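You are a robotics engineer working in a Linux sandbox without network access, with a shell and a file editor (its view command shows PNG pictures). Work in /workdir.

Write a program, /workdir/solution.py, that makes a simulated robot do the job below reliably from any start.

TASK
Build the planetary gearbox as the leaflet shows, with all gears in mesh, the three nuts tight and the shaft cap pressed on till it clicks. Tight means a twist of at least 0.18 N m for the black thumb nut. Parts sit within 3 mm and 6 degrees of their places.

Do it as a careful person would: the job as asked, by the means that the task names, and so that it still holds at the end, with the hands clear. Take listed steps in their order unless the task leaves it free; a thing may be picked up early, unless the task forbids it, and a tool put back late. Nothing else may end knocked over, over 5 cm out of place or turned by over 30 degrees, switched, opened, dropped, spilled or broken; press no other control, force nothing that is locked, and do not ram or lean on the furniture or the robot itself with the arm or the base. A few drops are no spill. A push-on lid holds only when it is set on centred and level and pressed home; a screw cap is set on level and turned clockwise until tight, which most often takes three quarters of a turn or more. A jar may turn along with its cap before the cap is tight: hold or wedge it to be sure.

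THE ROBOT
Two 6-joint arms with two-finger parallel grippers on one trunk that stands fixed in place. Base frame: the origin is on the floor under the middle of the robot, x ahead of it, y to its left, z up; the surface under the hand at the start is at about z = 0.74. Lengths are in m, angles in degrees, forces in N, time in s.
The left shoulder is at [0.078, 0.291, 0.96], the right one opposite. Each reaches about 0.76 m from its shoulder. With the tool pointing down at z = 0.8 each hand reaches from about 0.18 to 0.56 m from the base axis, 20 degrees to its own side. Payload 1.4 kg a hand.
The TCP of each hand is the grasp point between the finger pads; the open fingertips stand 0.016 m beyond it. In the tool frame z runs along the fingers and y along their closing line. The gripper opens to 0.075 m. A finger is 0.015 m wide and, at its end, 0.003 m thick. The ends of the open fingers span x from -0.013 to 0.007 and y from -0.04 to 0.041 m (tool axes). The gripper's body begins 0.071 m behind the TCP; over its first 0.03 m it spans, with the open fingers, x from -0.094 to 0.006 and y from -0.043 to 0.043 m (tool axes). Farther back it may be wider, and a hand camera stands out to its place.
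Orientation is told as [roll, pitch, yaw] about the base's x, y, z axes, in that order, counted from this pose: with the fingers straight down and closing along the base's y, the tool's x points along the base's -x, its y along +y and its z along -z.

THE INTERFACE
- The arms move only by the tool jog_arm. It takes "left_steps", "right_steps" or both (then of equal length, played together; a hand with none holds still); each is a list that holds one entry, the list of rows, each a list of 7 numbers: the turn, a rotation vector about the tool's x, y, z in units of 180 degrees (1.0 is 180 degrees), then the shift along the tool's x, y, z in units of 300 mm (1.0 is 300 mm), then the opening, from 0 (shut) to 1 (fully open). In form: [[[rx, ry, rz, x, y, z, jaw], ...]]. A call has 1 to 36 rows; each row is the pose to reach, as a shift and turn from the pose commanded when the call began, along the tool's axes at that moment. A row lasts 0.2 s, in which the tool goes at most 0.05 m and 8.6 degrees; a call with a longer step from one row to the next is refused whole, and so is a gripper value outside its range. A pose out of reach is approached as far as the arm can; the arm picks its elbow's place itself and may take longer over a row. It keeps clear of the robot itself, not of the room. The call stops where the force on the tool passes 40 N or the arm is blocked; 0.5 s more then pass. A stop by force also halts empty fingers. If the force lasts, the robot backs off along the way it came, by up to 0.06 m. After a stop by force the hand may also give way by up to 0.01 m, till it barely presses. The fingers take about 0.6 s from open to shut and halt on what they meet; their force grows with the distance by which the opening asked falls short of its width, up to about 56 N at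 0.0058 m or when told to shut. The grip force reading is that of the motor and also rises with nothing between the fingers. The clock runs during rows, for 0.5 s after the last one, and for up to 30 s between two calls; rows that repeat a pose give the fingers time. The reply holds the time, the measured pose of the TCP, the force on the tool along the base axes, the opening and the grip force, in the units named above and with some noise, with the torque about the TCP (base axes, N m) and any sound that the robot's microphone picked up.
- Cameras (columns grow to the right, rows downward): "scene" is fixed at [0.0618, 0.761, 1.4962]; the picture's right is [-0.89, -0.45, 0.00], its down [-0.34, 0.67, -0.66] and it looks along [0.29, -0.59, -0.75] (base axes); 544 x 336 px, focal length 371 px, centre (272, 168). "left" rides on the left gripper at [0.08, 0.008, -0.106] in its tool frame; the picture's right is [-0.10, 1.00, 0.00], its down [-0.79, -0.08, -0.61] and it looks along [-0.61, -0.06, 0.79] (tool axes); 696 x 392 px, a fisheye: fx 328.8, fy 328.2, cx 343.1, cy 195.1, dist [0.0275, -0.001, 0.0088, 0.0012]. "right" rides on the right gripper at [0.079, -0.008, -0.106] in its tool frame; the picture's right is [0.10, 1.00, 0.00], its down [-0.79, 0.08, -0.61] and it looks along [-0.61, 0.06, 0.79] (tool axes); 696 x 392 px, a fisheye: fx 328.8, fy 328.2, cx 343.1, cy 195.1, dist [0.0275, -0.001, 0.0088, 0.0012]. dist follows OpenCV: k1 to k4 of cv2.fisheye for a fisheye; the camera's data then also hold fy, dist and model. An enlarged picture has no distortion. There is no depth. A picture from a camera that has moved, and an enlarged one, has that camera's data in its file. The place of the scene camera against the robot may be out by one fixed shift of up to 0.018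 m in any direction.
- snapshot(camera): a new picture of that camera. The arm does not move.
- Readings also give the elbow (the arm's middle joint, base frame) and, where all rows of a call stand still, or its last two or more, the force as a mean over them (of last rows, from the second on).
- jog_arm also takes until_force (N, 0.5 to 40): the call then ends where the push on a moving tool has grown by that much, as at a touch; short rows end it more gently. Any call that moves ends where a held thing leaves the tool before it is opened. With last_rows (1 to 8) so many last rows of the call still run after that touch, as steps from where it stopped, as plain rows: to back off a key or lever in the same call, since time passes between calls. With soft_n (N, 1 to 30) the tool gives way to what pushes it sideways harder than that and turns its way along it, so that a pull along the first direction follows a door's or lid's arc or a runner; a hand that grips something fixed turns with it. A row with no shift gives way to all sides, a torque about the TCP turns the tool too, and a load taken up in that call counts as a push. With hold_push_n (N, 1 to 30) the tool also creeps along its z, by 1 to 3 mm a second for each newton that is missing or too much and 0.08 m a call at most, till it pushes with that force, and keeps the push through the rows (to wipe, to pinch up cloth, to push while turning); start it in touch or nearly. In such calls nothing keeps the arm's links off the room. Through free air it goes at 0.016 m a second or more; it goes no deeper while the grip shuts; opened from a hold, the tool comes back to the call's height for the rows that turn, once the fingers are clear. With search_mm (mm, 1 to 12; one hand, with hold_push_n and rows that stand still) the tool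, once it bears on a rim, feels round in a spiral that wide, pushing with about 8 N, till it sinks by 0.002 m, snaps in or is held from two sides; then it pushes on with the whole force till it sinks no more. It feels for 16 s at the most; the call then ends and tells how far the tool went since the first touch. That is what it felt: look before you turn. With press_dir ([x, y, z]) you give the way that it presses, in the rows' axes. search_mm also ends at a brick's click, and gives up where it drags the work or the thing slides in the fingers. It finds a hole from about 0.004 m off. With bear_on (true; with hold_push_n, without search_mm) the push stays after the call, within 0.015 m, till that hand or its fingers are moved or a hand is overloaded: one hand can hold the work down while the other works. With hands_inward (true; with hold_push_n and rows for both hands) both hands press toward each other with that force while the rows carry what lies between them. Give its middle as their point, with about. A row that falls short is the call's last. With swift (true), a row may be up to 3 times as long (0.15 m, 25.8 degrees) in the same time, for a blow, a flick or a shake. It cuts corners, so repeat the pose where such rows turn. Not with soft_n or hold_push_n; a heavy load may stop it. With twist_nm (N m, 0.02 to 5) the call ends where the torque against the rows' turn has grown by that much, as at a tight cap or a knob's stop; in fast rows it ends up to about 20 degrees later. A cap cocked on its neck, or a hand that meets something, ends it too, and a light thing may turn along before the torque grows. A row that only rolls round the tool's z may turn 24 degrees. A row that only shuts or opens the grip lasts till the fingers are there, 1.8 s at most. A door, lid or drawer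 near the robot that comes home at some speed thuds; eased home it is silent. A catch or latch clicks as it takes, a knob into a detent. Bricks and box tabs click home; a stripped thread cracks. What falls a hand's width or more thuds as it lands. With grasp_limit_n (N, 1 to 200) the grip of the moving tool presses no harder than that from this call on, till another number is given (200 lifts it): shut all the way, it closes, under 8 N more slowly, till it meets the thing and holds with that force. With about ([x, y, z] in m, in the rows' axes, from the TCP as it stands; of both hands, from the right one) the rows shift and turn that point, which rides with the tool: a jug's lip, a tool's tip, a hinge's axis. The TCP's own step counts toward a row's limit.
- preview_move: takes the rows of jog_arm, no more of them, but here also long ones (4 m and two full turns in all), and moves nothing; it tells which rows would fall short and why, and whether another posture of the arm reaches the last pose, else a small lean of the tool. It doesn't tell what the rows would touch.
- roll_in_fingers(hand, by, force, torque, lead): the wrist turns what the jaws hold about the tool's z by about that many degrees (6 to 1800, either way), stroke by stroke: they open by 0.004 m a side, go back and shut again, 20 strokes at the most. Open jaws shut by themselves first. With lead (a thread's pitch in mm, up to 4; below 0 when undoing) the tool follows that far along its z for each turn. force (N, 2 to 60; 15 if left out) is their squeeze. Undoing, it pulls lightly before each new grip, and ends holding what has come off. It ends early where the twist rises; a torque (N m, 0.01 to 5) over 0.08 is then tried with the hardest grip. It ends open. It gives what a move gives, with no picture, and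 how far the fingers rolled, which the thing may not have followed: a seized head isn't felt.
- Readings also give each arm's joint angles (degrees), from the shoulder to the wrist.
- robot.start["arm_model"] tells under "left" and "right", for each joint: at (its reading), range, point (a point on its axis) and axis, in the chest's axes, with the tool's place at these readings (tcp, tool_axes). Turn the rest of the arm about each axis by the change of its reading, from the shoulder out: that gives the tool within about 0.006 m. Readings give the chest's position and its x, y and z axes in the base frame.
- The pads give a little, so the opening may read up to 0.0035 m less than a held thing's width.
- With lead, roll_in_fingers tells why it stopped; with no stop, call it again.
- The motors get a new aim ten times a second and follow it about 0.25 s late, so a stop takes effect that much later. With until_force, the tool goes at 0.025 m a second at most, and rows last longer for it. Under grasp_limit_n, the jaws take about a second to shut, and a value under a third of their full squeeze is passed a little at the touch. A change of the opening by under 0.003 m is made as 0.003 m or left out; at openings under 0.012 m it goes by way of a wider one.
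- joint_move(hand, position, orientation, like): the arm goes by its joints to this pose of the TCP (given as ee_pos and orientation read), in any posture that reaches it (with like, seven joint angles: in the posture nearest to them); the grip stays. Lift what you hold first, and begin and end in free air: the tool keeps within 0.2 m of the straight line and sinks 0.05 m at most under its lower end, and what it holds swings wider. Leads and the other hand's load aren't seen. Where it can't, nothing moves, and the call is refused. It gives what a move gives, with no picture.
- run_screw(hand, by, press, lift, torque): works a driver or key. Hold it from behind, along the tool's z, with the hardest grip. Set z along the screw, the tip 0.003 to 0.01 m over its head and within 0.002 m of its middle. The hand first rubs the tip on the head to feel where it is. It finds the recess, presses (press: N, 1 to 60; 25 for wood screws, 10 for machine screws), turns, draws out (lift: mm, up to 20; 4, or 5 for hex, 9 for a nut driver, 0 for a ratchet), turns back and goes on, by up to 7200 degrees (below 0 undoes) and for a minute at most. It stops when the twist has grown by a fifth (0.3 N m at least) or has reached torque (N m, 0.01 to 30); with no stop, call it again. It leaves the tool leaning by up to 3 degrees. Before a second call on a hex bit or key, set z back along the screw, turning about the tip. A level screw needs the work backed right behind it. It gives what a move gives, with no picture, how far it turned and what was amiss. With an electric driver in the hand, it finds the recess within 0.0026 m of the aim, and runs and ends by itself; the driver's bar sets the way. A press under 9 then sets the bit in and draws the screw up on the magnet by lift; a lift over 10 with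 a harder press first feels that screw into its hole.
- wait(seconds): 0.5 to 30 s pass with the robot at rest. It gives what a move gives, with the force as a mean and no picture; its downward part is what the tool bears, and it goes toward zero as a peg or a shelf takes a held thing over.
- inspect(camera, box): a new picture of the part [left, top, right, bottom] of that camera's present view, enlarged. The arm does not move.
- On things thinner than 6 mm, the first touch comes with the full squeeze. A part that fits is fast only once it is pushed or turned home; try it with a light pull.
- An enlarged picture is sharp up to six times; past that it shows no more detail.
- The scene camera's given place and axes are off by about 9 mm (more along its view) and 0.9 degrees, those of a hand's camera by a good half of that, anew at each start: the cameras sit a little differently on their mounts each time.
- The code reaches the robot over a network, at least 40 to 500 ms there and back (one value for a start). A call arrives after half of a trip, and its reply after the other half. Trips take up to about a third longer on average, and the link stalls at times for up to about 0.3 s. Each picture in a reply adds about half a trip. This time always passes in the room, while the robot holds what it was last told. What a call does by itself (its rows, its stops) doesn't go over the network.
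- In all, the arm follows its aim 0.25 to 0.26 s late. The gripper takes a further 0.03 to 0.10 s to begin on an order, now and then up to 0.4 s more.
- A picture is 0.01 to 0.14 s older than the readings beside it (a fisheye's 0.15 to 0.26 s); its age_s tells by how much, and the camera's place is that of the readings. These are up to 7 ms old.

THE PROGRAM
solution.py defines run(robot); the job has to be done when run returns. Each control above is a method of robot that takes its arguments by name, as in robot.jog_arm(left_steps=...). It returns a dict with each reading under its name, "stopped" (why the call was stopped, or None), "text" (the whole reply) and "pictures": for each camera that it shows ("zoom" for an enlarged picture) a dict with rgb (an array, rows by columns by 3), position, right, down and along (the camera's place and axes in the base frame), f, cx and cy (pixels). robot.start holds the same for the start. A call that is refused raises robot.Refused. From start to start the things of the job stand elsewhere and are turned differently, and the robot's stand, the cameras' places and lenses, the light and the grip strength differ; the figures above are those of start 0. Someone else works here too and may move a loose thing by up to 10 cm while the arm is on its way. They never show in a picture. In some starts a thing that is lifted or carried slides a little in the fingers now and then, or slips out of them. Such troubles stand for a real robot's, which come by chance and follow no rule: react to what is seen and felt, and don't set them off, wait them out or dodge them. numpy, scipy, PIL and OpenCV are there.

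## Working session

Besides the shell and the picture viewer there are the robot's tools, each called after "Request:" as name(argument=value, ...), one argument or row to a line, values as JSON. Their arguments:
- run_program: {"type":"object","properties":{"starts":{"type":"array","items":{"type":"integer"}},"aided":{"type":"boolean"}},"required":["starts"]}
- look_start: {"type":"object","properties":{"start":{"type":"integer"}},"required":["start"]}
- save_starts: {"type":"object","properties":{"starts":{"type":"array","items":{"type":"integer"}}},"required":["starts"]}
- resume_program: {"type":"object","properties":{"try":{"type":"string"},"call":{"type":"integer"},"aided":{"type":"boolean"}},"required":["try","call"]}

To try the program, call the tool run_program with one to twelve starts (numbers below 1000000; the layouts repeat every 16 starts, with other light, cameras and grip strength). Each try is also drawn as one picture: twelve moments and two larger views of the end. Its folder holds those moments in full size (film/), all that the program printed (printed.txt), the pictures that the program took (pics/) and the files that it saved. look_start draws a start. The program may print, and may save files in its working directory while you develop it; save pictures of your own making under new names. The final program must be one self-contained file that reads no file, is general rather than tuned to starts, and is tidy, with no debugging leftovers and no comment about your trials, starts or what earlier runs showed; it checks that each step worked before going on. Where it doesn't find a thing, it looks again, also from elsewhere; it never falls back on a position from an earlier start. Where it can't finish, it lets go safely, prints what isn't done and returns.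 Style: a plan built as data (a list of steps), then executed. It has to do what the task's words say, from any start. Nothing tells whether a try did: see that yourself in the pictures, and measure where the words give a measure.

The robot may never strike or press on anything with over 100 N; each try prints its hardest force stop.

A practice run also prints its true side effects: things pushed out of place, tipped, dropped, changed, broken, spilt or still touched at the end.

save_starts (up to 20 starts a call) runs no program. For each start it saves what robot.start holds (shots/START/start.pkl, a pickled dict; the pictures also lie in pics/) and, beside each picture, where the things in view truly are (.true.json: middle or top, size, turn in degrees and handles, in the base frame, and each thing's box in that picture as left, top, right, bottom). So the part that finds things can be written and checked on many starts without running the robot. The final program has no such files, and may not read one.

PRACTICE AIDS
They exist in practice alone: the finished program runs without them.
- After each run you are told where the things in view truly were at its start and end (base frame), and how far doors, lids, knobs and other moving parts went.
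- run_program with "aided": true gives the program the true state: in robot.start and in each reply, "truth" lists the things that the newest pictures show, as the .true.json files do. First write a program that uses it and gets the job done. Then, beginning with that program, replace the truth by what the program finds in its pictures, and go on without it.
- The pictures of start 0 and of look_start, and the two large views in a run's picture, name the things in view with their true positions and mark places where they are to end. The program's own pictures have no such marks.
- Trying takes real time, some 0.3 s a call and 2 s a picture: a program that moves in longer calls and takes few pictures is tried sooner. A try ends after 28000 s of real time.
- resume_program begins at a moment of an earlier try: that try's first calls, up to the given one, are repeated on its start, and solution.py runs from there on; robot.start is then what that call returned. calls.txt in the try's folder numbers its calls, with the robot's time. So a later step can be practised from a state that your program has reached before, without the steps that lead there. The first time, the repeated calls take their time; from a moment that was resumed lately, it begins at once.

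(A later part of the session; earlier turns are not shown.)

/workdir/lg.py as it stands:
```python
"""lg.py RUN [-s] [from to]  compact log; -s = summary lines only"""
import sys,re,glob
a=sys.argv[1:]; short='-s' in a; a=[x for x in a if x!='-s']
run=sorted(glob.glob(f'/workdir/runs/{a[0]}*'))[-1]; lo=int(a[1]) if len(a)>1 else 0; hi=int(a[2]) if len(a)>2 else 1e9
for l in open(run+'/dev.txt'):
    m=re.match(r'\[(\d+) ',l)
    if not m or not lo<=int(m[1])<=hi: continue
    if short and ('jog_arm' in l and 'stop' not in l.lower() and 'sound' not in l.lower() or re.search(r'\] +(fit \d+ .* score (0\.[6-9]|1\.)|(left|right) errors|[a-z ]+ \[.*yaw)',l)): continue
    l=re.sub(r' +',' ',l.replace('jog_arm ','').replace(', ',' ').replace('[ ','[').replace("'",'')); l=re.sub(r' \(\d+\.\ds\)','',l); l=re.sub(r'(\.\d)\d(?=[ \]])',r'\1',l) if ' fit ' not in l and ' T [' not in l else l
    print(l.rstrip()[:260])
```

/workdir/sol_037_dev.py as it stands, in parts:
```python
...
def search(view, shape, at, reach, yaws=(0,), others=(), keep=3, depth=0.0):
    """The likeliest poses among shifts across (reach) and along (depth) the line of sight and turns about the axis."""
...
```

```bash
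cd /workdir; for r in 94 95 88 90; do echo == $r; grep -E 'stroke [0-9]+ to go (-|[0-9]\b|1[0-9]\b)|tight at' runs/037_start$r/dev.txt | cut -c1-150 | sed 's/the twist.*degrees//' ; done
```

```text
== 94
[489 1013s] stroke 14 to go 8 by 21.5 0 None 88.11536118208653
[495 1030s] stroke 15 to go -14 by 20.6 0 None 88.28717215382929
[500 1044s] stroke 16 to go -34 by 6.5 0 stopped in row 3 (left hand): the torque grew by the amount asked; the commanded pose is now the measured one
[505 1056s] stroke 17 to go -41 by 1.0 1 stopped in row 3 (left hand): the torque grew by the amount asked; the commanded pose is now the measured one
[508 1068s] tight at [62.19 -0.14 88.52]
[575 1249s] stroke 14 to go 8 by 21.7 0 None 88.14061418458998
[580 1259s] stroke 15 to go -14 by 16.2 0 stopped in row 6 (left hand): the torque grew by the amount asked; the commanded pose is now the measured on
[585 1266s] stroke 16 to go -30 by 2.3 1 stopped in row 3 (left hand): the torque grew by the amount asked; the commanded pose is now the measured one
[588 1271s] tight at [-30.98  53.64  88.14]
[658 1460s] stroke 14 to go 2 by 21.5 0 None 87.69999524079357
[665 1478s] stroke 15 to go -19 by 18.5 0 stopped in row 6 (right hand): the torque grew by the amount asked; the commanded pose is now the measured o
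[670 1491s] tight at [-30.71 -53.71  88.08]
== 95
[462 1164s] stroke 14 to go 1 by 21.3 0 None 87.85796979103013
[468 1177s] stroke 15 to go -20 by 18.4 0 stopped in row 6 (left hand): the torque grew by the amount asked; the commanded pose is now the measured on
[473 1186s] stroke 16 to go -38 by 1.1 1 stopped in row 3 (left hand): the torque grew by the amount asked; the commanded pose is now the measured one
[477 1193s] tight at [62.2  -0.14 87.54]
[542 1397s] stroke 14 to go 1 by 21.9 0 None 88.00680431167308
[547 1409s] stroke 15 to go -21 by 20.7 0 None 88.00826071591715
[552 1418s] stroke 16 to go -42 by 3.0 0 stopped in row 3 (left hand): the torque grew by the amount asked; the commanded pose is now the measured one
[558 1429s] stroke 17 to go -45 by 3.8 1 stopped in row 3 (left hand): the torque grew by the amount asked; the commanded pose is now the measured one
[562 1437s] tight at [-30.96  53.58  87.97]
[629 1645s] stroke 14 to go 7 by 21.5 0 None 87.47780798690438
[634 1656s] stroke 15 to go -14 by 16.5 0 stopped in row 6 (left hand): the torque grew by the amount asked; the commanded pose is now the measured on
[639 1667s] stroke 16 to go -31 by 16.5 1 stopped in row 7 (left hand): the torque grew by the amount asked; the commanded pose is now the measured on
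[644 1678s] tight at [-31.04 -53.72  87.46]
== 88
[508 1038s] stroke 14 to go 2 by 21.5 0 None 87.36306519952656
[513 1048s] stroke 15 to go -20 by 17.8 0 stopped in row 6 (left hand): the torque grew by the amount asked; the commanded pose is now the measured on
[518 1055s] stroke 16 to go -38 by 10.8 1 stopped in row 4 (left hand): the torque grew by the amount asked; the commanded pose is now the measured on
[521 1060s] tight at [-30.97  53.69  87.39]
[590 1238s] stroke 14 to go 8 by 21.6 0 None 87.52290780685121
[596 1248s] stroke 15 to go -14 by 20.4 0 None 87.30406923374798
[602 1255s] stroke 16 to go -34 by 5.4 0 stopped in row 3 (right hand): the torque grew by the amount asked; the commanded pose is now the measured on
[608 1263s] stroke 17 to go -40 by 2.5 1 stopped in row 3 (right hand): the torque grew by the amount asked; the commanded pose is now the measured on
[613 1270s] tight at [61.96 -0.18 87.21]
[685 1455s] stroke 14 to go 3 by 21.5 0 None 87.64949829965715
[692 1468s] stroke 15 to go -19 by 20.9 0 None 87.55363905909518
[698 1476s] stroke 16 to go -39 by 4.2 0 stopped in row 3 (right hand): the torque grew by the amount asked; the commanded pose is now the measured on
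[704 1483s] stroke 17 to go -44 by 1.6 1 stopped in row 3 (right hand): the torque grew by the amount asked; the commanded pose is now the measured on
[709 1490s] tight at [-30.89 -53.89  87.29]
== 90
[461 985s] stroke 15 to go 2 by 21.7 0 None 87.61995998729783
[467 999s] stroke 16 to go -20 by 21.1 1 None 87.5823670052781
[472 1006s] stroke 17 to go -41 by 6.2 0 stopped in row 3 (left hand): the torque grew by the amount asked; the commanded pose is now the measured one
[477 1013s] stroke 18 to go -47 by 3.1 1 stopped in row 3 (left hand): the torque grew by the amount asked; the commanded pose is now the measured one
[480 1018s] tight at [62.1  -0.12 87.64]
[546 1198s] stroke 14 to go 2 by 21.7 0 None 87.51867721186287
[551 1207s] stroke 15 to go -20 by 18.5 0 stopped in row 6 (left hand): the torque grew by the amount asked; the commanded pose is now the measured on
[556 1216s] stroke 16 to go -39 by 10.5 1 stopped in row 4 (left hand): the torque grew by the amount asked; the commanded pose is now the measured on
[559 1221s] tight at [-31.01  53.5   87.65]
[626 1400s] stroke 14 to go 1 by 21.6 0 None 87.7401878880186
[632 1411s] stroke 15 to go -21 by 20.4 0 None 87.57893154002788
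[638 1418s] stroke 16 to go -41 by 1.9 0 stopped in row 3 (right hand): the torque grew by the amount asked; the commanded pose is now the measured on
[644 1425s] stroke 17 to go -43 by 4.2 1 stopped in row 3 (right hand): the torque grew by the amount asked; the commanded pose is now the measured on
[647 1431s] tight at [-30.98 -53.83  87.32]
```

```bash
cd /workdir; python lg.py 037_start95 626 644 | grep -vE ' crept|colour|errors| lag ' | cut -c1-170; echo;  python lg.py 037_start94 656 670 | grep -vE ' crept|colour|errors| lag '| cut -c1-170
```

```text
[626 1638s] left 4 {swift: True} [403.7 167.7 848.5] [3.9 -8.7 59.4] F [-2.7 1.0 -0.1] T [-0.02 0.0 0.0] gap 45.8 0.1
[627 1640s] left 1 [405.4 167.2 848.2] [3.5 -8.7 59.5] F [-1.4 0.0 -0.1] T [0.02 0.02 -0.03] gap 24.4 49.5
[628 1642s] left 5 [405. 167.9 845.7] [3.2 -8.6 59.5] F [-0.5 -0.2 22.9] T [0.16 -0.27 0.04] gap 24.4 49.6
[629 1645s] left 7 {twist_nm: 0.3} [404.6 167.8 845.5] [2.3 -7.2 38.0] F [-0.1 0.4 23.3] T [0.07 -0.29 0.15] gap 24.4 49.9
[629 1645s] stroke 14 to go 7 by 21.5 0 None 87.47780798690438
[630 1648s] left 8 {swift: True} [404.2 168.5 845.6] [3.8 -8.6 59.0] F [-1.4 0.3 -0.1] T [-0.02 -0.01 -0.03] gap 46.5 0.1
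[631 1648s] fit 402 l base score 0.80 n 1341 d [-0.72 -0.86 0.27 -0.09 -0.02 0.17] at [372.26 211.99 739.06] yaw 68.5
[631 1648s] fit 403 l nut score 0.83 n 237 d [0.46 -0.84 1.07 -0.05 0.09 0.35] at [410.1 162.97 827.15] yaw -48.0
[632 1651s] left 1 [405.1 167.1 845.7] [3.5 -8.7 59.4] F [-0.6 0.1 -0.2] T [0.03 0.19 -0.04] gap 24.4 50.4
[633 1653s] left 5 [404.9 166.8 843.7] [3.2 -8.6 59.5] F [3.0 -0.9 18.3] T [0.14 0.02 0.0] gap 24.6 49.8
[634 1656s] left 7 {twist_nm: 0.3} [405.1 166.7 844.9] [2.3 -7.6 43.2] F [1.7 0.4 2.4] T [-0.06 0.1 -0.07] gap 24.6 49.9 stopped in row 6 (left hand): the torque grew by 
[634 1656s] stroke 15 to go -14 by 16.5 0 stopped in row 6 (left hand): the torque grew by the amount asked; the commanded pose is now the measured one 87.48549929435784
[635 1659s] left 7 {swift: True} [403.8 167.4 845. ] [3.7 -8.7 59.9] F [-1.8 1.7 -0.5] T [0.0 0.02 -0.02] gap 46.5 0.1
[636 1659s] fit 404 l base score 0.81 n 1325 d [-0.82 -0.25 0.16 -0.02 -0.03 -0.09] at [371.91 211.71 738.97] yaw 68.4
[636 1659s] fit 405 l nut score 0.82 n 247 d [0.64 -0.79 1. -0.02 0.01 0.84] at [410.07 162.53 827.13] yaw -63.7
[637 1662s] left 1 [404.8 166. 844.3] [3.3 -8.8 60.0] F [-1.7 -0.2 -0.2] T [-0.13 -0.07 -0.01] gap 24.6 50.2
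[638 1664s] left 5 [404.9 166.5 843.1] [3.4 -8.6 59.9] F [-2.3 0.8 12.0] T [0.12 0.0 0.1] gap 24.6 50.0
[639 1667s] left 7 {twist_nm: 0.3} [404.2 166.8 843.8] [2.8 -7.5 43.1] F [-0.9 0.1 0.6] T [-0.09 -0.15 -0.17] gap 24.6 50.6 stopped in row 7 (left hand): the torque grew 
[639 1667s] stroke 16 to go -31 by 16.5 1 stopped in row 7 (left hand): the torque grew by the amount asked; the commanded pose is now the measured one 87.43895431965743
[640 1670s] left 7 {swift: True} [404.6 166.2 845.9] [3.9 -8.8 59.9] F [1.7 -0.1 -0.4] T [-0.03 0.02 0.03] gap 45.8 0.1
[642 1670s] fit 406 l base score 0.30 n 1334 d [0.1 -0.07 0.26 0.06 -0.02 -0.33] at [372.09 212.28 739.08] yaw 68.1
[642 1670s] fit 407 l base score 0.81 n 1343 d [3.38 -2.13 0.17 -0.04 -0.05 -3.98] at [375.2 214.58 739. ] yaw 64.5
[642 1670s] fit 408 l nut score 0.82 n 236 d [0.73 -0.53 1.05 -0.05 -0.02 4.23] at [409.76 162.44 827.14] yaw -79.9
[643 1676s] left 3 [403.3 168.7 845.8] [4.0 -8.3 55.6] F [0.5 -0.1 -1.5] T [0.05 0.04 0.04] gap 45.8 0.1
[644 1678s] left 6 [402.6 169.5 888.1] [3.9 -8.3 55.6] F [-0.3 0.1 -0.8] T [-0.03 0.02 0.04] gap 45.8 0.1
[644 1678s] tight at [-31.0 -53.7 87.4]
[644 1678s] STEP 23 the crank

[656 1456s] right 1 [293.2 56.2 853.5] [-1.2 -12.1 136.5] F [1.7 2.1 2.2] T [-0.27 0.22 -0.02] gap 24.5 55.2
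[657 1457s] right 5 [293.5 54.8 851. ] [-1.5 -12.2 136.4] F [1.2 2.4 17.3] T [-0.4 0.28 -0.01] gap 24.5 55.1
[658 1460s] right 7 {twist_nm: 0.3} [292.1 54.9 851. ] [-0.5 -12.7 114.9] F [0.1 -1.3 17.0] T [-0.3 0.39 0.13] gap 24.5 55.2
[658 1460s] stroke 14 to go 2 by 21.5 0 None 87.69999524079357
[659 1463s] right 8 {swift: True} [294.6 56.2 853.5] [-1.6 -12.1 136.5] F [-1.3 -2.9 -0.7] T [0.01 -0.04 -0.03] gap 45.4 0.0
[661 1463s] fit 432 r base score 0.60 n 1276 d [-2.96 -0.3 -0.01 -0.04 0.25 -1.11] at [334.99 98.71 738.83] yaw -12.6
[661 1463s] fit 433 r base score 0.65 n 1309 d [-2.79 -0.05 0. 0.17 0.03 -1.51] at [335.2 98.92 738.84] yaw -13.0
[661 1463s] fit 434 r base score 0.36 n 1295 d [-12.78 3.91 1.94 -0.1 0.11 9.99] at [335.71 98.4 740.82] yaw -12.2
[661 1463s] fit 435 r base score 0.21 n 1162 d [-16.06 6.72 1.6 0.03 0.06 10.33] at [342.63 94.51 740.51] yaw -22.6
[661 1463s] fit 436 r nut score 0.79 n 232 d [0.07 -1.34 1.91 -0.31 0.2 3.05] at [294.29 51.89 827.71] yaw 60.8
[662 1472s] right 3 [290.5 57.7 852.9] [-1.6 -12.4 135.4] F [-0.9 -2.3 0.0] T [-0.01 0.01 -0.03] gap 45.4 0.0
[663 1473s] right 1 [290.8 57.8 852.9] [-1.6 -12.4 135.5] F [0.0 -0.4 -0.3] T [-0.2 0.26 -0.01] gap 24.9 55.0
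[664 1475s] right 5 [290. 57.5 850.6] [-1.8 -12.3 135.5] F [2.1 2.2 17.5] T [-0.33 0.4 0.0] gap 24.9 55.3
[665 1478s] right 7 {twist_nm: 0.3} [290.6 56.8 852.5] [-1.0 -12.5 116.5] F [-0.6 -0.6 2.8] T [0.1 -0.19 -0.04] gap 24.9 55.7 stopped in row 6 (right hand): the torque gr
[665 1478s] stroke 15 to go -19 by 18.5 0 stopped in row 6 (right hand): the torque grew by the amount asked; the commanded pose is now the measured one 87.96565317963744
[666 1480s] right 7 {swift: True} [290.9 57.1 851.2] [-1.5 -12.2 135.2] F [-0.4 -1.1 -0.9] T [0.03 -0.06 0.0] gap 45.8 0.1
[668 1480s] fit 437 r base score 0.25 n 1254 d [0.65 -1.02 0.14 -0.04 0.03 -0.3 ] at [335.59 97.83 738.84] yaw -13.3
[668 1480s] fit 438 r base score 0.64 n 1237 d [3.78 -2.95 0.37 0.1 0.02 -4.11] at [338.21 95.25 739.05] yaw -17.1
[668 1480s] fit 439 r base score 0.65 n 1191 d [-4.9 1.94 0.33 0.1 0.07 5.09] at [338.27 95.26 739.06] yaw -17.1
[668 1480s] fit 440 r base score 0.26 n 1254 d [-13.78 5.91 4.85 -0.13 -0.11 15.34] at [339. 95.44 743.63] yaw -16.1
[668 1480s] fit 441 r nut score 0.81 n 237 d [0.48 -1.47 1.82 -0.24 0.09 4.22] at [294.16 51.21 828.03] yaw 42.4
[669 1490s] right 3 [290.1 57. 853. ] [-1.3 -12.5 131.2] F [1.3 2.7 -0.8] T [-0.04 0.01 -0.01] gap 45.8 0.0
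[670 1491s] right 6 [290.3 55.7 893.8] [-1.3 -12.5 131.2] F [0.6 0.3 -0.5] T [0.0 -0.01 -0.03] gap 45.8 0.0
[670 1491s] tight at [-30.7 -53.7 88.0]
[670 1491s] STEP 23 the crank
```

```bash
cd /workdir; python lg.py 037_start82 217 227 | grep -vE ' crept|colour|errors' | cut -c1-170; cat > t49.py <<'E'
import re,glob,sys,collections,numpy as np
# forces met in plain moves (no until_force/twist), by step
for f in sorted(glob.glob(f'runs/{sys.argv[1]}*/dev.txt')):
    step=None; out=[]
    for l in open(f):
        if '] STEP' in l: step=l.split('STEP')[1].strip()
        if 'jog_arm' in l and step and 'tighten' not in step and 'pressing' not in step:
            F=np.array(re.search(r' F \[(.*?)\]',l)[1].split(','),float)
            if F[2]>11 or np.hypot(*F[:2])>12: out.append(f"{l.split()[0][1:]}:{step.split()[0]}:{'U' if 'until' in l else ''}{F[2]:.0f}/{np.hypot(*F[:2]):.0f}")
    print(f[5:16],' '.join(out))
E
python t49.py 037
```

```text
[217 437s] fit 141 r base score 0.81 n 919 d [0.06 0.46 0.19 0.15 -0.02 0.02] at [328.79 109.39 739.78] yaw -4.8
[217 437s] fit 142 r red carrier score 0.74 n 669 d [0.04 0.01 -0.17 0.01 -0.07 0.01] at [328.55 109.04 753.36] yaw 68.1
[217 437s] fit 143 r planet score 0.64 n 316 d [-0.12 0.25 -0.34 0.19 0.22 -0.08] at [297.35 102.97 796.85] yaw 59.1
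[217 437s] fit 144 r planet score 0.68 n 312 d [0.12 -0.29 0.17 -0.25 0.86 -0.47] at [297.94 102.9 797.36] yaw 58.7
[217 437s] miss [-2.1 0.2 0.6 0.3 0.4 0.0]
[218 441s] right 6 [302.1 116.2 833.2] [-3.6 -7.8 164.3] F [0.1 0.4 0.5] T [-0.01 0.01 -0.01] gap 14.6 55.1
[218 441s] lag [0.0 1.4 0.0] [-0.0 0.0 0.0]
[220 441s] fit 145 r base score 0.81 n 924 d [-0.04 0.07 0.2 0.07 -0.03 0.01] at [328.68 109.05 739.76] yaw -4.8
[220 441s] fit 146 r red carrier score 0.74 n 657 d [0.01 0.03 -0.08 -0.01 -0.09 -0.04] at [328.48 109. 753.39] yaw 68.1
[220 441s] fit 147 r planet score 0.64 n 305 d [-0.04 0.12 -0.22 0.1 0.27 -0.06] at [298.24 104.26 796.22] yaw 59.1
[220 441s] fit 148 r planet score 0.69 n 304 d [0.39 -0.93 0.54 -1.84 0.87 -0.53] at [299.37 104.09 796.98] yaw 58.7
[220 441s] miss [-0.1 -0.9 0.7 -1.6 0.9 -0.5]
[221 441s] fit 149 r base score 0.80 n 919 d [-0.03 -0.09 0.17 0.04 -0.01 -0. ] at [328.6 108.85 739.72] yaw -4.9
[221 441s] fit 150 r red carrier score 0.73 n 653 d [-0.01 0.01 -0.04 -0. -0.06 0.02] at [328.39 108.89 753.4 ] yaw 68.1
[221 441s] fit 151 r planet score 0.70 n 304 d [-0.08 0.26 -0.22 0.38 -0.11 0.03] at [299.17 103.98 796.94] yaw 58.7
[221 441s] miss [-0.1 -0.8 10.7 -1.3 0.8 -0.4]
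[222 445s] right 6 [300.4 114.6 826.5] [-4.8 -8.6 164.9] F [2.1 3.8 6.5] T [-0.2 0.16 -0.07] gap 14.6 54.9
[222 445s] lag [-0.7 0.4 4.1 ] [-0.1 -0.3 -0.1]
[224 445s] fit 152 r base score 0.82 n 865 d [2.17 -1.06 -0.7 -0.02 0.03 -0.28] at [330.61 107.6 738.84] yaw -5.1
[224 445s] fit 153 r red carrier score 0.78 n 649 d [-0.01 -0.2 -0.34 0.01 -0.03 -0.03] at [329.54 108.49 753.1 ] yaw 68.0
[224 445s] fit 154 r planet score 0.68 n 312 d [-0.1 0.28 -0.28 0.18 -0.01 0.03] at [296.46 103.91 790.98] yaw 59.2
[224 445s] miss [-1.9 2.4 4.9 0.0 -0.0 0.0]
[225 448s] right 6 [301. 114.1 825.5] [-4.6 -9.0 164.8] F [0.1 1.7 13.0] T [-0.26 0.31 -0.03] gap 14.6 55.0
[225 448s] lag [-2.1 1.0 3.7] [-0.1 0.2 0.0]
[227 448s] fit 155 r base score 0.80 n 873 d [0.44 -0.84 -1.07 -0.06 0.02 -0.05] at [329.94 107.65 738.44] yaw -5.0
[227 448s] fit 156 r red carrier score 0.77 n 649 d [-0.06 -0.02 -0.46 -0.04 -0.01 0.06] at [329.75 108.28 752.92] yaw 68.1
[227 448s] fit 157 r planet score 0.70 n 311 d [-0.11 0.3 -0.33 0.16 0.06 0. ] at [296.82 103.79 790.41] yaw 59.1
[227 448s] miss [-1.7 2.4 4.4 0.4 0.0 0.1]
037_start80 274:10:U23/1 677:24:U12/2
037_start81 
037_start82 225:7:13/2 228:7:14/0
037_start83 
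037_start84 
037_start85 
037_start87 
037_start88 358:13:13/4 361:13:13/2 364:13:14/3 370:13:U12/2
037_start90 
037_start91 690:23:U12/3 698:23:U13/3 703:23:U14/2 708:23:U14/1 713:23:U13/4
037_start94 688:23:U13/2
037_start95 658:23:U21/4 665:23:U22/8
```

```bash
cd /workdir; python lg.py 037_start91 680 725 | grep -vE ' crept|colour|errors| lag | base score' | cut -c1-150; python lg.py 037_start95 655 675 | grep -vE ' crept|colour|errors| lag | base score' | cut -c1-150
```

```text
[680 1439s] right 9 {until_force: 28} [313.7 71.5 869. ] [-0.8 -11.6 52.1] F [-0.5 1.8 8.0] T [-0.22 -0.15 0.0] gap 13.2 54.4
[680 1439s] lower 3.0 [0.9 1.1 4.2 -0.1 -0.0 -0.1]
[681 1441s] right 6 [314.4 70.3 877.1] [-0.8 -11.3 52.0] F [1.7 1.7 -0.1] T [-0.01 -0.02 0.01] gap 13.2 53.7
[682 1441s] fit 394 r sun score 0.52 n 164 d [-0.27 0.8 0.9 -0.09 -0.27 -0.6 ] at [337.61 42.87 791.93] yaw 108.6
[682 1441s] fit 395 r sun score 0.65 n 156 d [-0.53 0.68 0.68 -0.27 -0.25 10. ] at [337.81 42.67 791.71] yaw 119.2
[682 1441s] fit 396 r crank score 0.26 n 336 d [-0.4 -0.55 0.04 0.07 -0.19 -0.23] at [337.88 41.99 842.16] yaw 138.7
[682 1441s] fit 397 r crank score 0.89 n 340 d [-1.51 0.18 2.95 -0.26 3.63 -0.19] at [338.24 40.72 845.07] yaw 138.8
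[682 1441s] miss [-1.2 1.8 2.0 0.3 3.5 -10.3]
[683 1444s] right 7 [312.3 65.4 878.6] [2.3 -11.4 62.0] F [-2.4 -2.3 -0.6] T [-0.02 0.01 0.0] gap 13.2 53.6
[684 1444s] fit 399 r sun score 0.67 n 163 d [-0.02 0.44 -0.06 -0.36 -0.29 -2.74] at [337.76 42.91 790.94] yaw 116.3
[684 1444s] fit 400 r sun score 0.71 n 156 d [-0.31 0.86 0.52 -0.39 -0.14 -4.61] at [337.54 42.45 791.52] yaw 114.5
[684 1444s] fit 401 r crank score 0.88 n 343 d [-0.02 -0. -0.11 0.1 -0. -0.08] at [338.91 42.04 844.45] yaw 149.1
[684 1444s] miss [-1.3 0.0 1.5 0.1 0.2 2.6]
[685 1447s] right 6 [311.2 66.8 877.5] [2.9 -11.6 59.5] F [1.1 1.3 0.7] T [0.0 0.01 0.03] gap 13.2 54.6
[686 1447s] fit 403 r sun score 0.61 n 148 d [-0.44 0.76 0.78 -0.19 -0.15 1.04] at [337.37 42.28 791.72] yaw 117.5
[686 1447s] fit 404 r sun score 0.60 n 130 d [-0.34 0.6 0.5 -0.19 -0.26 1.4 ] at [337.47 42.44 791.44] yaw 117.9
[686 1447s] fit 405 r crank score 0.89 n 336 d [0.04 0.01 -0.05 -0.01 -0.04 -0.04] at [336.7 42.31 843.03] yaw 146.7
[686 1447s] miss [0.6 0.7 0.1 0.0 -0.3 -0.7]
[687 1451s] right 9 {until_force: 28} [311.1 67.1 870.1] [2.7 -11.8 60.3] F [1.9 1.7 9.8] T [-0.21 -0.24 0.01] gap 13.2 54.4
[687 1451s] lower 3.0 [1.0 0.2 6.1 -0.2 -0.0 0.0]
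[688 1453s] right 6 [311.8 66.7 877.3] [2.8 -11.5 60.3] F [0.4 -0.1 -1.9] T [0.0 -0.03 -0.05] gap 13.2 53.8
[689 1453s] fit 407 r sun score 0.63 n 129 d [-0.16 0.53 0.4 -0.14 -0.13 -0.75] at [337.64 42.39 791.32] yaw 116.7
[689 1453s] fit 408 r sun score 0.66 n 138 d [-0.28 0.55 0.52 -0.17 -0.03 -0.73] at [337.67 42.27 791.44] yaw 116.7
[689 1453s] fit 409 r crank score 0.89 n 341 d [-0.24 0.01 0.39 0.01 0.21 0.04] at [338.06 42.27 843.06] yaw 147.6
[689 1453s] miss [-0.1 0.0 -0.0 0.2 -0.0 0.8 ]
[690 1457s] right 10 {until_force: 28} [311.5 65.6 869.9] [2.8 -12.2 59.9] F [0.7 3.4 12.3] T [-0.24 -0.26 0.03] gap 13.2 53.7
[690 1457s] lower 3.0 [0.2 1.5 5.9 -0.5 -0.0 0.4 ]
[691 1458s] right 6 [312.3 66.2 878.5] [2.9 -12.2 59.8] F [-3.6 -3.5 0.3] T [-0.02 -0.01 0.01] gap 13.2 53.8
[692 1458s] fit 411 r sun score 0.59 n 152 d [-0.26 0.51 0.52 -0.09 0.05 -0.34] at [337.63 42.28 791.41] yaw 116.4
[692 1458s] fit 412 r sun score 0.60 n 169 d [-0.31 0.52 0.55 -0.09 0.09 -0.64] at [337.64 42.23 791.44] yaw 116.1
[692 1458s] fit 413 r crank score 0.88 n 344 d [-0.34 -0.06 0.44 0.07 0.21 0.05] at [338.65 42.05 844.52] yaw 147.1
[692 1458s] miss [-0.7 -0.0 1.3 -0.4 -0. 0.5]
[693 1462s] right 10 {until_force: 28} [312.9 68.1 870. ] [2.7 -11.9 59.3] F [2.0 4.0 10.7] T [-0.27 -0.15 0.02] gap 13.2 53.7
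[693 1462s] lower 3.0 [0.1 -0.9 6.3 -0.2 0.2 0.0]
[694 1464s] right 6 [313.5 67.7 877.1] [2.7 -11.7 59.3] F [-1.1 -0.8 -1.1] T [-0.01 -0.04 0.0] gap 13.2 54.4
[695 1464s] fit 415 r sun score 0.58 n 161 d [-0.33 0.55 0.63 -0.07 0.06 0.19] at [337.66 42.17 791.51] yaw 116.6
[695 1464s] fit 416 r sun score 0.58 n 158 d [-0.3 0.45 0.53 -0.1 0.05 -0. ] at [337.73 42.24 791.4 ] yaw 116.4
[695 1464s] fit 417 r crank score 0.86 n 344 d [-0.27 0.01 0.35 0.04 0.16 0.04] at [339.58 42.75 843.55] yaw 146.5
[695 1464s] miss [-1.0 -1.2 0.4 0.1 0.2 -0.1]
[696 1466s] right 4 [312.7 66.8 877.3] [3.1 -11.5 59.2] F [-0.1 2.9 0.2] T [-0.03 -0.02 -0.01] gap 13.2 54.0
[697 1466s] fit 419 r sun score 0.62 n 133 d [-0.4 0.57 0.46 -0.21 -0.12 0.11] at [337.59 41.89 791.32] yaw 116.7
[697 1466s] fit 420 r sun score 0.62 n 131 d [-0.37 0.54 0.44 -0.22 -0.07 -0.05] at [337.6 41.93 791.31] yaw 116.5
[697 1466s] fit 421 r crank score 0.87 n 338 d [-0.18 0.02 0.22 -0.03 0.11 0.03] at [338.27 41.7 843.01] yaw 146.4
[697 1466s] miss [-0.5 0.0 0. 0.3 -0.0 -0.3 ]
[698 1470s] right 10 {until_force: 28} [311. 67.1 869.7] [3.0 -11.7 59.2] F [2.1 2.2 13.0] T [-0.23 -0.23 -0.03] gap 13.2 54.1
[698 1470s] lower 3.0 [1.4 0.8 6.1 0. 0.0 -0.3 ]
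[699 1472s] right 6 [312.1 67.4 878.5] [3.1 -11.6 59.2] F [-1.0 -1.8 -1.6] T [0.02 -0.02 -0.02] gap 13.2 53.8
[700 1472s] fit 423 r sun score 0.59 n 140 d [-0.15 0.31 0.26 -0.15 0.11 -1.39] at [337.52 42.14 791.1 ] yaw 115.3
[700 1472s] fit 424 r sun score 0.70 n 133 d [-0.27 0.59 0.55 -0.14 -0.01 -5. ] at [337.32 41.91 791.39] yaw 111.7
[700 1472s] fit 425 r crank score 0.87 n 344 d [-0.24 0.04 0.29 0. 0.12 0.01] at [337.98 42.12 844.66] yaw 146.3
[700 1472s] miss [-0.2 -0.3 1.6 0.2 0.0 4.5]
[701 1475s] right 6 [313.7 69.8 877.5] [3.6 -11.5 54.7] F [-0.7 -1.0 0.8] T [0.0 0.0 0.05] gap 13.2 54.2
[702 1475s] fit 427 r sun score 0.59 n 149 d [-0.2 0.74 0.91 -0.1 0.04 -1. ] at [337.33 41.89 791.74] yaw 110.7
[702 1475s] fit 428 r sun score 0.61 n 149 d [-0.22 0.63 0.8 -0.13 0.06 -1.51] at [337.44 41.92 791.63] yaw 110.2
[702 1475s] fit 429 r crank score 0.88 n 344 d [-0.15 0.05 0.13 0. 0.07 -0.04] at [337.98 43.09 843.39] yaw 141.9
[702 1475s] miss [0.4 -0.9 0.4 0.3 -0.3 1.1]
[703 1479s] right 10 {until_force: 28} [315. 69. 869.9] [3.3 -11.9 53.6] F [-0.1 2.1 13.8] T [-0.3 -0.18 -0.01] gap 13.2 53.9
[703 1479s] lower 3.0 [-0.8 0.2 6.3 -0.1 0.0 -0.0]
[704 1481s] right 6 [314.9 69.1 877.5] [3.3 -11.8 53.6] F [-1.1 -1.6 -1.0] T [0.06 -0.02 0.0] gap 13.2 54.4
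[705 1481s] fit 431 r sun score 0.61 n 153 d [-0.26 0.66 0.86 -0.12 0.18 -0.13] at [337.38 41.9 791.7 ] yaw 110.6
[705 1481s] fit 432 r sun score 0.62 n 147 d [-0.29 0.59 0.77 -0.11 0.15 -0.34] at [337.45 41.9 791.61] yaw 110.4
[705 1481s] fit 433 r crank score 0.87 n 341 d [-0.13 0.09 0.2 -0.03 0.06 -0.02] at [338.79 41.5 843.51] yaw 140.7
[705 1481s] miss [-1.2 -0.2 0.5 0.0 0.0 0.0]
[706 1484s] right 6 [314.2 69.7 877. ] [3.3 -11.7 53.7] F [-1.2 -2.4 -0.1] T [0.01 0.0 0.0] gap 13.2 54.2
[707 1484s] fit 435 r sun score 0.57 n 142 d [-0.19 0.64 0.83 -0.14 0.18 -0.16] at [336.94 42.27 791.68] yaw 110.6
[707 1484s] fit 436 r sun score 0.56 n 142 d [-0.18 0.6 0.75 -0.16 0.17 -0.24] at [336.97 42.3 791.59] yaw 110.5
[707 1484s] fit 437 r crank score 0.87 n 341 d [-0.08 0.12 0.11 -0.03 -0. -0.04] at [338.11 41.84 842.99] yaw 140.7
[707 1484s] miss [-1.0 -0.1 0.0 0.0 0.0 0.1]
[708 1488s] right 9 {until_force: 28} [314.1 69.5 869.5] [3.2 -11.9 53.5] F [-0.5 1.2 14.2] T [-0.32 -0.25 -0.01] gap 13.2 54.4
[708 1488s] lower 3.0 [-0.8 0.5 6.0 -0.1 0.1 -0.0]
[709 1489s] right 6 [314.8 70.5 876.7] [3.3 -11.8 53.5] F [-2.0 -2.2 -1.0] T [0.01 -0.07 -0.04] gap 13.2 54.6
[710 1489s] fit 439 r sun score 0.60 n 145 d [-0.17 0.44 0.64 -0.06 0.12 0.68] at [337.44 42.14 791.48] yaw 111.2
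[710 1489s] fit 440 r sun score 0.61 n 143 d [-0.14 0.41 0.59 -0.06 0.1 0.95] at [337.45 42.18 791.44] yaw 111.5
[710 1489s] fit 441 r crank score 0.86 n 345 d [-0.16 0.08 0.19 -0.03 0.03 -0.02] at [338.73 42.86 842.96] yaw 140.6
[710 1489s] miss [-0.4 -1.2 -0.0 -0.0 0.0 -0.5]
[711 1492s] right 4 [314.4 70.1 876.4] [3.6 -11.7 53.8] F [0.6 2.4 0.0] T [0.01 -0.02 -0.04] gap 13.2 53.8
[712 1492s] fit 443 r sun score 0.57 n 137 d [-0.23 0.46 0.63 -0.12 0.06 -0.51] at [337.41 42. 791.47] yaw 110.6
[712 1492s] fit 444 r sun score 0.60 n 134 d [-0.29 0.41 0.54 -0.14 -0.03 -0.97] at [337.48 41.96 791.39] yaw 110.2
[712 1492s] fit 445 r crank score 0.88 n 338 d [-0.1 0.11 0.1 -0.03 0.01 -0.06] at [337.79 42.8 842.34] yaw 140.8
[712 1492s] miss [0.2 -0.7 -0.5 0.0 -0.2 0.2]
[713 1496s] right 10 {until_force: 28} [312.3 68.1 870.1] [3.6 -11.9 53.8] F [0.8 3.5 12.8] T [-0.29 -0.26 -0.01] gap 13.2 54.1
[713 1496s] lower 3.0 [0.6 2.4 6.4 -0.1 -0.2 0.2]
[714 1498s] right 6 [312. 68. 877.4] [3.6 -11.8 53.8] F [-0.3 -0.9 -1.3] T [0.05 -0.01 -0.01] gap 13.2 54.6
[715 1498s] fit 447 r sun score 0.63 n 124 d [-0.31 0.55 0.68 -0.02 -0.28 -0.61] at [337.34 41.94 791.52] yaw 110.1
[715 1498s] fit 448 r sun score 0.62 n 124 d [-0.32 0.52 0.63 -0.02 -0.27 -0.85] at [337.37 41.95 791.48] yaw 109.8
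[715 1498s] fit 449 r crank score 0.89 n 337 d [-0.16 0.12 0.17 -0.06 0.05 -0.04] at [335.73 40.2 843.38] yaw 140.9
[715 1498s] miss [0.2 2.5 0.4 0.0 -0.1 0.7]
[716 1500s] right 4 [314.7 70.7 878.1] [3.5 -11.6 53.2] F [-2.7 -2.5 0.2] T [0.03 0.0 0.01] gap 13.2 53.8
[717 1500s] fit 451 r sun score 0.57 n 160 d [-0.16 0.28 0.24 -0.11 -0.06 0.34] at [337.58 42. 791.08] yaw 110.4
[717 1500s] fit 452 r sun score 0.61 n 153 d [-0.05 0.51 0.71 -0.11 0.2 5.83] at [337.33 42.03 791.55] yaw 115.9
[717 1500s] fit 453 r crank score 0.88 n 345 d [-0.08 0.13 0.04 -0.05 -0.01 -0.08] at [338.04 42.6 844.49] yaw 140.1
[717 1500s] miss [0.0 -0.8 1.6 0.1 -0.0 -0.2]
[718 1504s] right 10 {until_force: 28} [315.7 71.6 864.9] [3.6 -11.5 53.1] F [-0.9 -0.8 0.4] T [-0.03 0.05 -0.03] gap 13.2 54.1
[718 1504s] lower 3.0 [0.2 -1.7 1.3 0.2 -0.0 -0.3 ]
[719 1504s] fit 455 r sun score 0.53 n 130 d [-0.26 0.82 1.18 0.14 0.03 0.63] at [337.16 41.66 792. ] yaw 111.0
[719 1504s] fit 456 r sun score 0.50 n 130 d [-0.23 0.76 1. 0.07 -0.02 0.7 ] at [337.21 41.71 791.82] yaw 111.1
[719 1504s] fit 457 r crank score 0.92 n 321 d [0.03 0.42 0.2 -0.16 -0.05 -0.29] at [338.81 43.12 831.36] yaw 139.8
[719 1504s] entered [-0.2 -1.5 1.4 0.1 -0.1 -1.1]
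[720 1507s] right 3 {until_force: 28} [315.2 70.2 861.2] [3.7 -11.4 54.1] F [2.2 4.6 1.7] T [-0.05 -0.05 -0.01] gap 13.2 54.2
[720 1507s] lower 0.0 [-0.1 -0.5 0.8 0.1 -0.2 -0.1]
[721 1508s] right 1 [314.8 69.3 860.8] [3.7 -11.4 54.0] F [2.6 3.0 -0.5] T [0.02 -0.01 0.02] gap 22.4 0.0
[722 1510s] right 5 [315. 68. 891.7] [3.7 -11.3 54.0] F [0.4 0.7 -1.3] T [0.02 -0.02 0.0] gap 22.4 0.0
[723 1510s] fit 459 r sun score 0.66 n 181 d [-0.43 0.88 2.34 0.68 -0.02 -1.51] at [337.21 41.53 793.18] yaw 109.5
[723 1510s] fit 460 r sun score 0.67 n 182 d [-0.42 0.73 2.15 0.66 0.01 -2.22] at [337.35 41.6 792.99] yaw 108.8
[723 1510s] fit 461 r crank score 0.89 n 378 d [-0.04 -0.45 0.69 0.05 0.01 1.29] at [338.29 42.58 827.54] yaw 140.9
[723 1510s] sits crank [-0.0 -0.4 0.3 0.0 0.0 0. ]
[723 1510s] STEP 24 the cap on the shaft
[723 1510s] WAY (right 28 34) cost 2.2 None
[724 1516s] right 20 [621.5 -266.9 800.7] [-2.8 -29.4 3.6] F [0.7 0.5 2.0] T [0.02 0.06 0.01] gap 34.3 0.0
[725 1516s] fit 462 r cap score 0.89 n 333 d [0.72 -0.57 -2.22 0.04 0.42 0.23] at [622.38 -263.14 739.62] yaw 0.1
[655 1706s] fit 415 l sun score 0.67 n 422 d [0.4 1.05 0.88 -0.01 0.13 -0.2 ] at [374.53 215.36 791.79] yaw 63.1
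[655 1706s] fit 416 l sun score 0.66 n 422 d [0.4 1.05 0.89 -0.02 0.13 -0.22] at [374.52 215.37 791.8 ] yaw 63.1
[655 1706s] fit 417 l crank score 0.79 n 240 d [-0.08 -0.01 0.12 -0.16 -0.05 -0.06] at [373.94 214.41 844.16] yaw -26.7
[655 1706s] miss [-1.2 -0.6 1.2 0.1 0.2 0.2]
[656 1711s] left 6 [369. 221.3 855.9] [-2.5 -25.9 -45.4] F [-0.1 0.3 1.2] T [0.0 0.02 0.01] gap 26.9 50.1
[657 1711s] fit 419 l sun score 0.64 n 418 d [0.3 0.81 0.67 -0.04 0.13 -0.11] at [374.79 215.16 791.54] yaw 63.0
[657 1711s] fit 420 l sun score 0.64 n 418 d [0.29 0.81 0.67 -0.04 0.14 -0.12] at [374.78 215.16 791.54] yaw 63.0
[657 1711s] fit 421 l crank score 0.77 n 239 d [0.01 -0.01 0.02 -0.08 0.06 -0. ] at [375.84 214.48 843.51] yaw -27.0
[657 1711s] miss [0.2 0.2 0.7 -0.0 -0.1 -0.0]
[658 1715s] left 9 {until_force: 28} [370.7 219.8 847.9] [-2.6 -26.5 -45.4] F [-3.3 2.4 20.6] T [0.06 -0.08 -0.03] gap 26.7 50.0
[658 1715s] lower 3.0 [2.3 -0.2 5.6 -0.3 -0.6 -0.1]
[659 1718s] left 6 [370.6 219.5 855.7] [-2.8 -26.2 -45.4] F [0.9 0.2 -0.7] T [-0.01 -0.06 0.02] gap 26.7 49.2
[660 1718s] fit 423 l sun score 0.64 n 443 d [0.28 0.85 0.94 -0.04 0.01 0.55] at [374.78 214.77 791.81] yaw 63.5
[660 1718s] fit 424 l sun score 0.65 n 442 d [0.29 0.85 0.94 -0.05 -0.01 0.62] at [374.78 214.78 791.82] yaw 63.6
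[660 1718s] fit 425 l crank score 0.22 n 237 d [0.4 -0.08 0.04 0.02 0.03 0. ] at [377.84 212.89 843.42] yaw -27.1
[660 1718s] fit 426 l crank score 0.82 n 228 d [-1.15 0.16 0.33 0.34 6.55 2.53] at [376.57 213.81 843.7 ] yaw -24.6
[660 1718s] miss [0.9 0.3 0.8 0. 6.2 1.9]
[661 1722s] left 6 [368.9 220.3 853.6] [-0.6 -32.1 -48.0] F [-0.1 -1.4 0.4] T [0.02 0.0 0.03] gap 26.7 50.0
[662 1722s] fit 428 l sun score 0.62 n 484 d [0.42 0.73 0.56 -0.11 0.16 0.08] at [374.83 215.46 791.45] yaw 63.7
[662 1722s] fit 429 l sun score 0.62 n 484 d [0.43 0.74 0.57 -0.11 0.16 0.08] at [374.82 215.47 791.46] yaw 63.7
[662 1722s] fit 430 l crank score 0.87 n 227 d [0.39 -0.18 -0.16 -0.02 0. -0.01] at [375.5 213.26 843.2 ] yaw -26.4
[662 1722s] miss [0.5 -1.2 0.3 -0.1 0.1 -0.1]
[663 1726s] left 4 [368.9 221.2 853.1] [-0.5 -32.2 -47.9] F [1.0 -1.0 0.2] T [0.02 -0.01 0.0] gap 26.5 50.3
[664 1726s] fit 432 l sun score 0.64 n 476 d [0.36 0.75 0.66 -0.03 0.1 0.06] at [374.85 215.6 791.54] yaw 63.8
[664 1726s] fit 433 l sun score 0.63 n 476 d [0.37 0.76 0.66 -0.03 0.1 0.08] at [374.85 215.6 791.54] yaw 63.8
[664 1726s] fit 434 l crank score 0.88 n 225 d [0.18 -0.08 -0.09 -0.02 0.02 0.04] at [375.56 214.35 842.38] yaw -26.2
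[664 1726s] miss [0.1 -0.4 -0.4 -0.0 0.0 -0.0]
[665 1730s] left 9 {until_force: 28} [371. 219.5 845.7] [-0.3 -33.5 -48.2] F [-6.8 3.5 22.0] T [0.09 -0.21 -0.06] gap 26.5 49.4
[665 1730s] lower 3.0 [2.8 -0.8 5.5 -0.4 -1.1 -0.3]
[666 1732s] left 6 [368.9 220.9 853.6] [-0.6 -32.7 -48.0] F [0.3 0.2 -2.4] T [-0.04 -0.03 -0.01] gap 26.2 49.9
[667 1732s] fit 436 l sun score 0.63 n 485 d [0.26 0.78 0.78 -0.03 -0.05 0.42] at [374.7 215.01 791.68] yaw 64.2
[667 1732s] fit 437 l sun score 0.63 n 485 d [0.28 0.79 0.79 -0.04 -0.07 0.48] at [374.7 215.02 791.7 ] yaw 64.2
[667 1732s] fit 438 l crank score 0.46 n 222 d [0.39 -0.1 0.08 0.07 0.15 -0.01] at [375.92 214.34 843.1 ] yaw -26.3
[667 1732s] fit 439 l crank score 0.88 n 218 d [-0.02 -0.2 -0.12 0.07 2.95 1.58] at [375.51 214.43 842.9 ] yaw -24.7
[667 1732s] miss [-0.0 0.2 0.0 -0.2 2.6 1.1]
[668 1736s] left 4 [367.6 221.5 852.7] [0.9 -35.0 -49.7] F [2.4 -0.7 -0.8] T [0.01 0.04 0.02] gap 26.2 50.0
[669 1736s] fit 441 l sun score 0.62 n 493 d [0.41 0.58 0.36 -0.05 0.11 -0. ] at [375.01 215.69 791.29] yaw 64.2
[669 1736s] fit 442 l sun score 0.62 n 492 d [0.41 0.59 0.36 -0.05 0.11 -0.01] at [375.01 215.69 791.29] yaw 64.2
[669 1736s] fit 443 l crank score 0.87 n 218 d [0.28 -0.12 -0.09 0.03 -0.05 0.08] at [374.82 214.54 842.71] yaw -25.7
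[669 1736s] miss [-0.5 -0.7 -0.1 0.1 0.0 0.0]
[670 1741s] left 10 {until_force: 28} [367.9 223. 839.3] [1.1 -35.3 -49.8] F [-0.2 -0.3 0.8] T [0.01 0.08 0.06] gap 26.2 49.8
[670 1741s] lower 3.0 [-1.3 0.8 -0.4 0.1 -0.2 0.0]
[671 1741s] fit 445 l sun score 0.59 n 366 d [0.57 0.96 0.85 0.08 0.11 0.26] at [374.74 216.17 791.77] yaw 64.2
[671 1741s] fit 446 l sun score 0.58 n 366 d [0.56 0.95 0.84 0.07 0.11 0.3 ] at [374.75 216.16 791.76] yaw 64.3
[671 1741s] fit 447 l crank score 0.81 n 197 d [-0.05 0.08 -0.03 0.14 -0.11 0.28] at [374.89 216.38 829.8 ] yaw -25.4
[671 1741s] entered [-1.1 0.8 -0.1 0.2 -0.3 0.3]
[672 1745s] left 3 {until_force: 28} [368.8 222.3 837.9] [0.9 -35.2 -50.1] F [-2.5 0.4 1.5] T [0.02 0.01 0.03] gap 26.2 50.3
[672 1745s] lower 0.38401753950481426 [-0.3 0.6 0.5 0.2 -0.2 -0.0]
[673 1746s] left 1 [370.2 222.4 837.8] [1.2 -35.2 -50.2] F [-3.2 0.6 3.5] T [-0.03 -0.08 -0.04] gap 36.1 0.1
[674 1748s] left 6 [370.5 222.6 882.4] [1.6 -35.0 -50.5] F [0.5 1.4 -1.6] T [-0.02 -0.04 -0.04] gap 36.1 0.1
[675 1748s] fit 449 l sun score 0.65 n 376 d [0.69 1.22 1.18 0.37 0.41 0.14] at [374.52 215.77 792.15] yaw 64.4
[675 1748s] fit 450 l sun score 0.65 n 377 d [0.69 1.22 1.18 0.36 0.4 0.17] at [374.52 215.77 792.15] yaw 64.4
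[675 1748s] fit 451 l crank score 0.79 n 366 d [0.56 -0.07 -0.24 0.06 0.32 0.4 ] at [375.92 214.42 826.73] yaw -25.3
[675 1748s] sits crank [0.1 0.0 0.0 0.0 0.1 -0. ]
[675 1748s] STEP 24 the cap on the shaft
[675 1748s] WAY (right 36 34) cost 5.6 (DETOUR right 36 array([340.5 -29.1 743.2]) np.float64(5.612011412075422))
```

```bash
cd /workdir; cat > t50.py <<'E'
import re,glob,sys,collections,numpy as np
acc=collections.defaultdict(list); looks=collections.defaultdict(list)
for f in sorted(glob.glob(f'runs/{sys.argv[1]}*/dev.txt')):
    step=None; n=collections.Counter(); m=collections.Counter(); ent=False; grip={}
    for l in open(f):
        if '] STEP' in l: step=int(l.split('STEP')[1].split()[0]); ent=False
        if '] WAY' in l: grip[step]=l.split('WAY')[1].split(')')[0].replace("'",'').strip(' (').replace(', ','/')
        if '] entered' in l: ent=True
        if '] lower' in l and not ent: n[step]+=1
        if '] miss ' in l: m[step]+=1
    for k,v in n.items(): acc[k].append(v if k!=23 else f'{v}:{grip[k]}'); looks[k].append(m[k])
for k in sorted(acc): print(k,' '.join(map(str,acc[k])),'| looks %.1f'%np.mean(looks[k]))
E
python t50.py '03[567]'
```

```text
2 1 1 1 1 1 1 1 1 1 1 1 1 1 1 1 1 1 1 1 1 1 1 1 1 1 1 1 1 1 1 1 1 1 1 1 1 | looks 2.4
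3 1 1 1 1 1 1 1 1 1 1 1 1 1 1 1 1 1 1 1 1 1 1 1 1 1 1 1 1 1 1 1 1 1 1 1 1 | looks 2.4
4 1 1 1 1 1 1 1 1 1 1 1 1 1 1 1 1 1 1 1 1 1 1 1 1 1 1 1 1 1 1 1 1 1 1 1 1 | looks 2.4
5 1 1 1 1 1 1 1 1 1 1 1 1 1 1 1 1 1 1 1 1 1 1 1 1 1 1 1 1 1 1 1 1 1 1 1 1 | looks 2.4
6 1 1 1 1 1 1 1 1 1 1 1 1 1 1 1 1 1 1 1 1 1 1 1 1 1 1 1 1 1 1 1 1 1 1 1 1 | looks 2.6
7 1 11 1 1 1 1 1 1 1 1 1 1 1 1 1 1 1 1 1 1 1 1 1 1 1 1 1 1 1 1 1 1 1 1 1 1 | looks 6.3
8 1 1 1 1 1 1 1 1 1 1 1 1 1 1 1 1 1 1 1 1 1 1 1 1 1 1 1 1 1 1 1 1 1 1 1 1 | looks 5.0
9 1 1 1 1 1 1 1 1 1 1 1 1 1 1 1 1 1 1 1 1 1 1 1 1 1 1 1 1 1 1 1 1 1 1 1 1 | looks 4.9
10 1 1 1 1 1 1 1 1 1 1 1 1 1 1 1 1 1 1 1 1 1 1 1 1 1 1 1 1 1 1 1 1 1 1 1 1 | looks 2.4
11 1 1 1 1 1 1 1 1 1 1 1 1 1 1 1 1 1 1 1 1 1 1 1 1 1 1 1 1 1 1 1 1 1 1 1 | looks 2.6
12 1 1 1 1 1 1 1 1 1 1 1 1 1 1 1 1 1 1 1 2 1 1 1 1 1 1 1 1 1 1 1 1 1 1 1 | looks 5.1
13 1 1 1 1 1 1 1 1 1 1 1 1 1 1 2 1 1 1 1 1 1 1 1 1 1 1 1 1 1 1 1 1 1 1 1 | looks 5.6
14 1 1 1 1 1 1 1 1 1 1 1 1 1 1 1 1 1 1 1 1 1 1 1 1 1 1 1 1 1 1 1 1 1 | looks 4.9
15 1 1 1 1 1 1 1 1 1 1 1 1 1 1 1 1 1 1 1 1 1 1 1 1 1 1 1 1 1 1 1 1 1 | looks 2.6
16 1 1 1 1 1 1 1 1 1 1 1 1 1 1 2 1 1 1 1 1 1 1 1 1 1 1 1 1 1 1 1 1 1 | looks 2.8
17 1 1 1 1 1 1 1 1 1 1 1 1 1 1 1 1 1 1 1 1 1 1 1 1 1 1 1 1 1 1 1 1 1 | looks 2.6
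19 1 1 1 1 1 1 1 1 1 1 1 1 1 1 1 1 1 1 1 1 1 1 1 1 1 1 1 1 1 1 1 1 | looks 2.5
21 1 1 1 1 1 1 1 1 1 1 1 2 1 1 1 1 1 1 2 1 1 1 1 1 1 1 1 1 1 1 1 1 | looks 2.7
23 1:right/20/29 1:right/20/29 1:right/10/29 1:right/20/29 1:right/28/43 1:left/10/43 1:right/10/29 1:right/10/29 1:right/28/29 2:right/20/43 2:right/10/29 1:right/20/29 1:right/10/29 1:left/10/43 1:right/36/43 1:left/10/43 1:right/10/29 1:right/10/29 1:right/20/43 1:left/28/43 1:right/20/29 2:right/20/29 1:right/10/29 2:right/20/29 1:right/20/29 1:left/10/43 1:left/10/43 1:right/10/29 1:right/28/29 9:right/10/29 2:right/10/29 3:left/28/43 | looks 3.9
24 1 1 1 1 1 1 2 1 1 1 1 1 1 1 1 1 1 1 1 1 1 1 1 1 1 1 1 1 1 1 1 | looks 2.7
```

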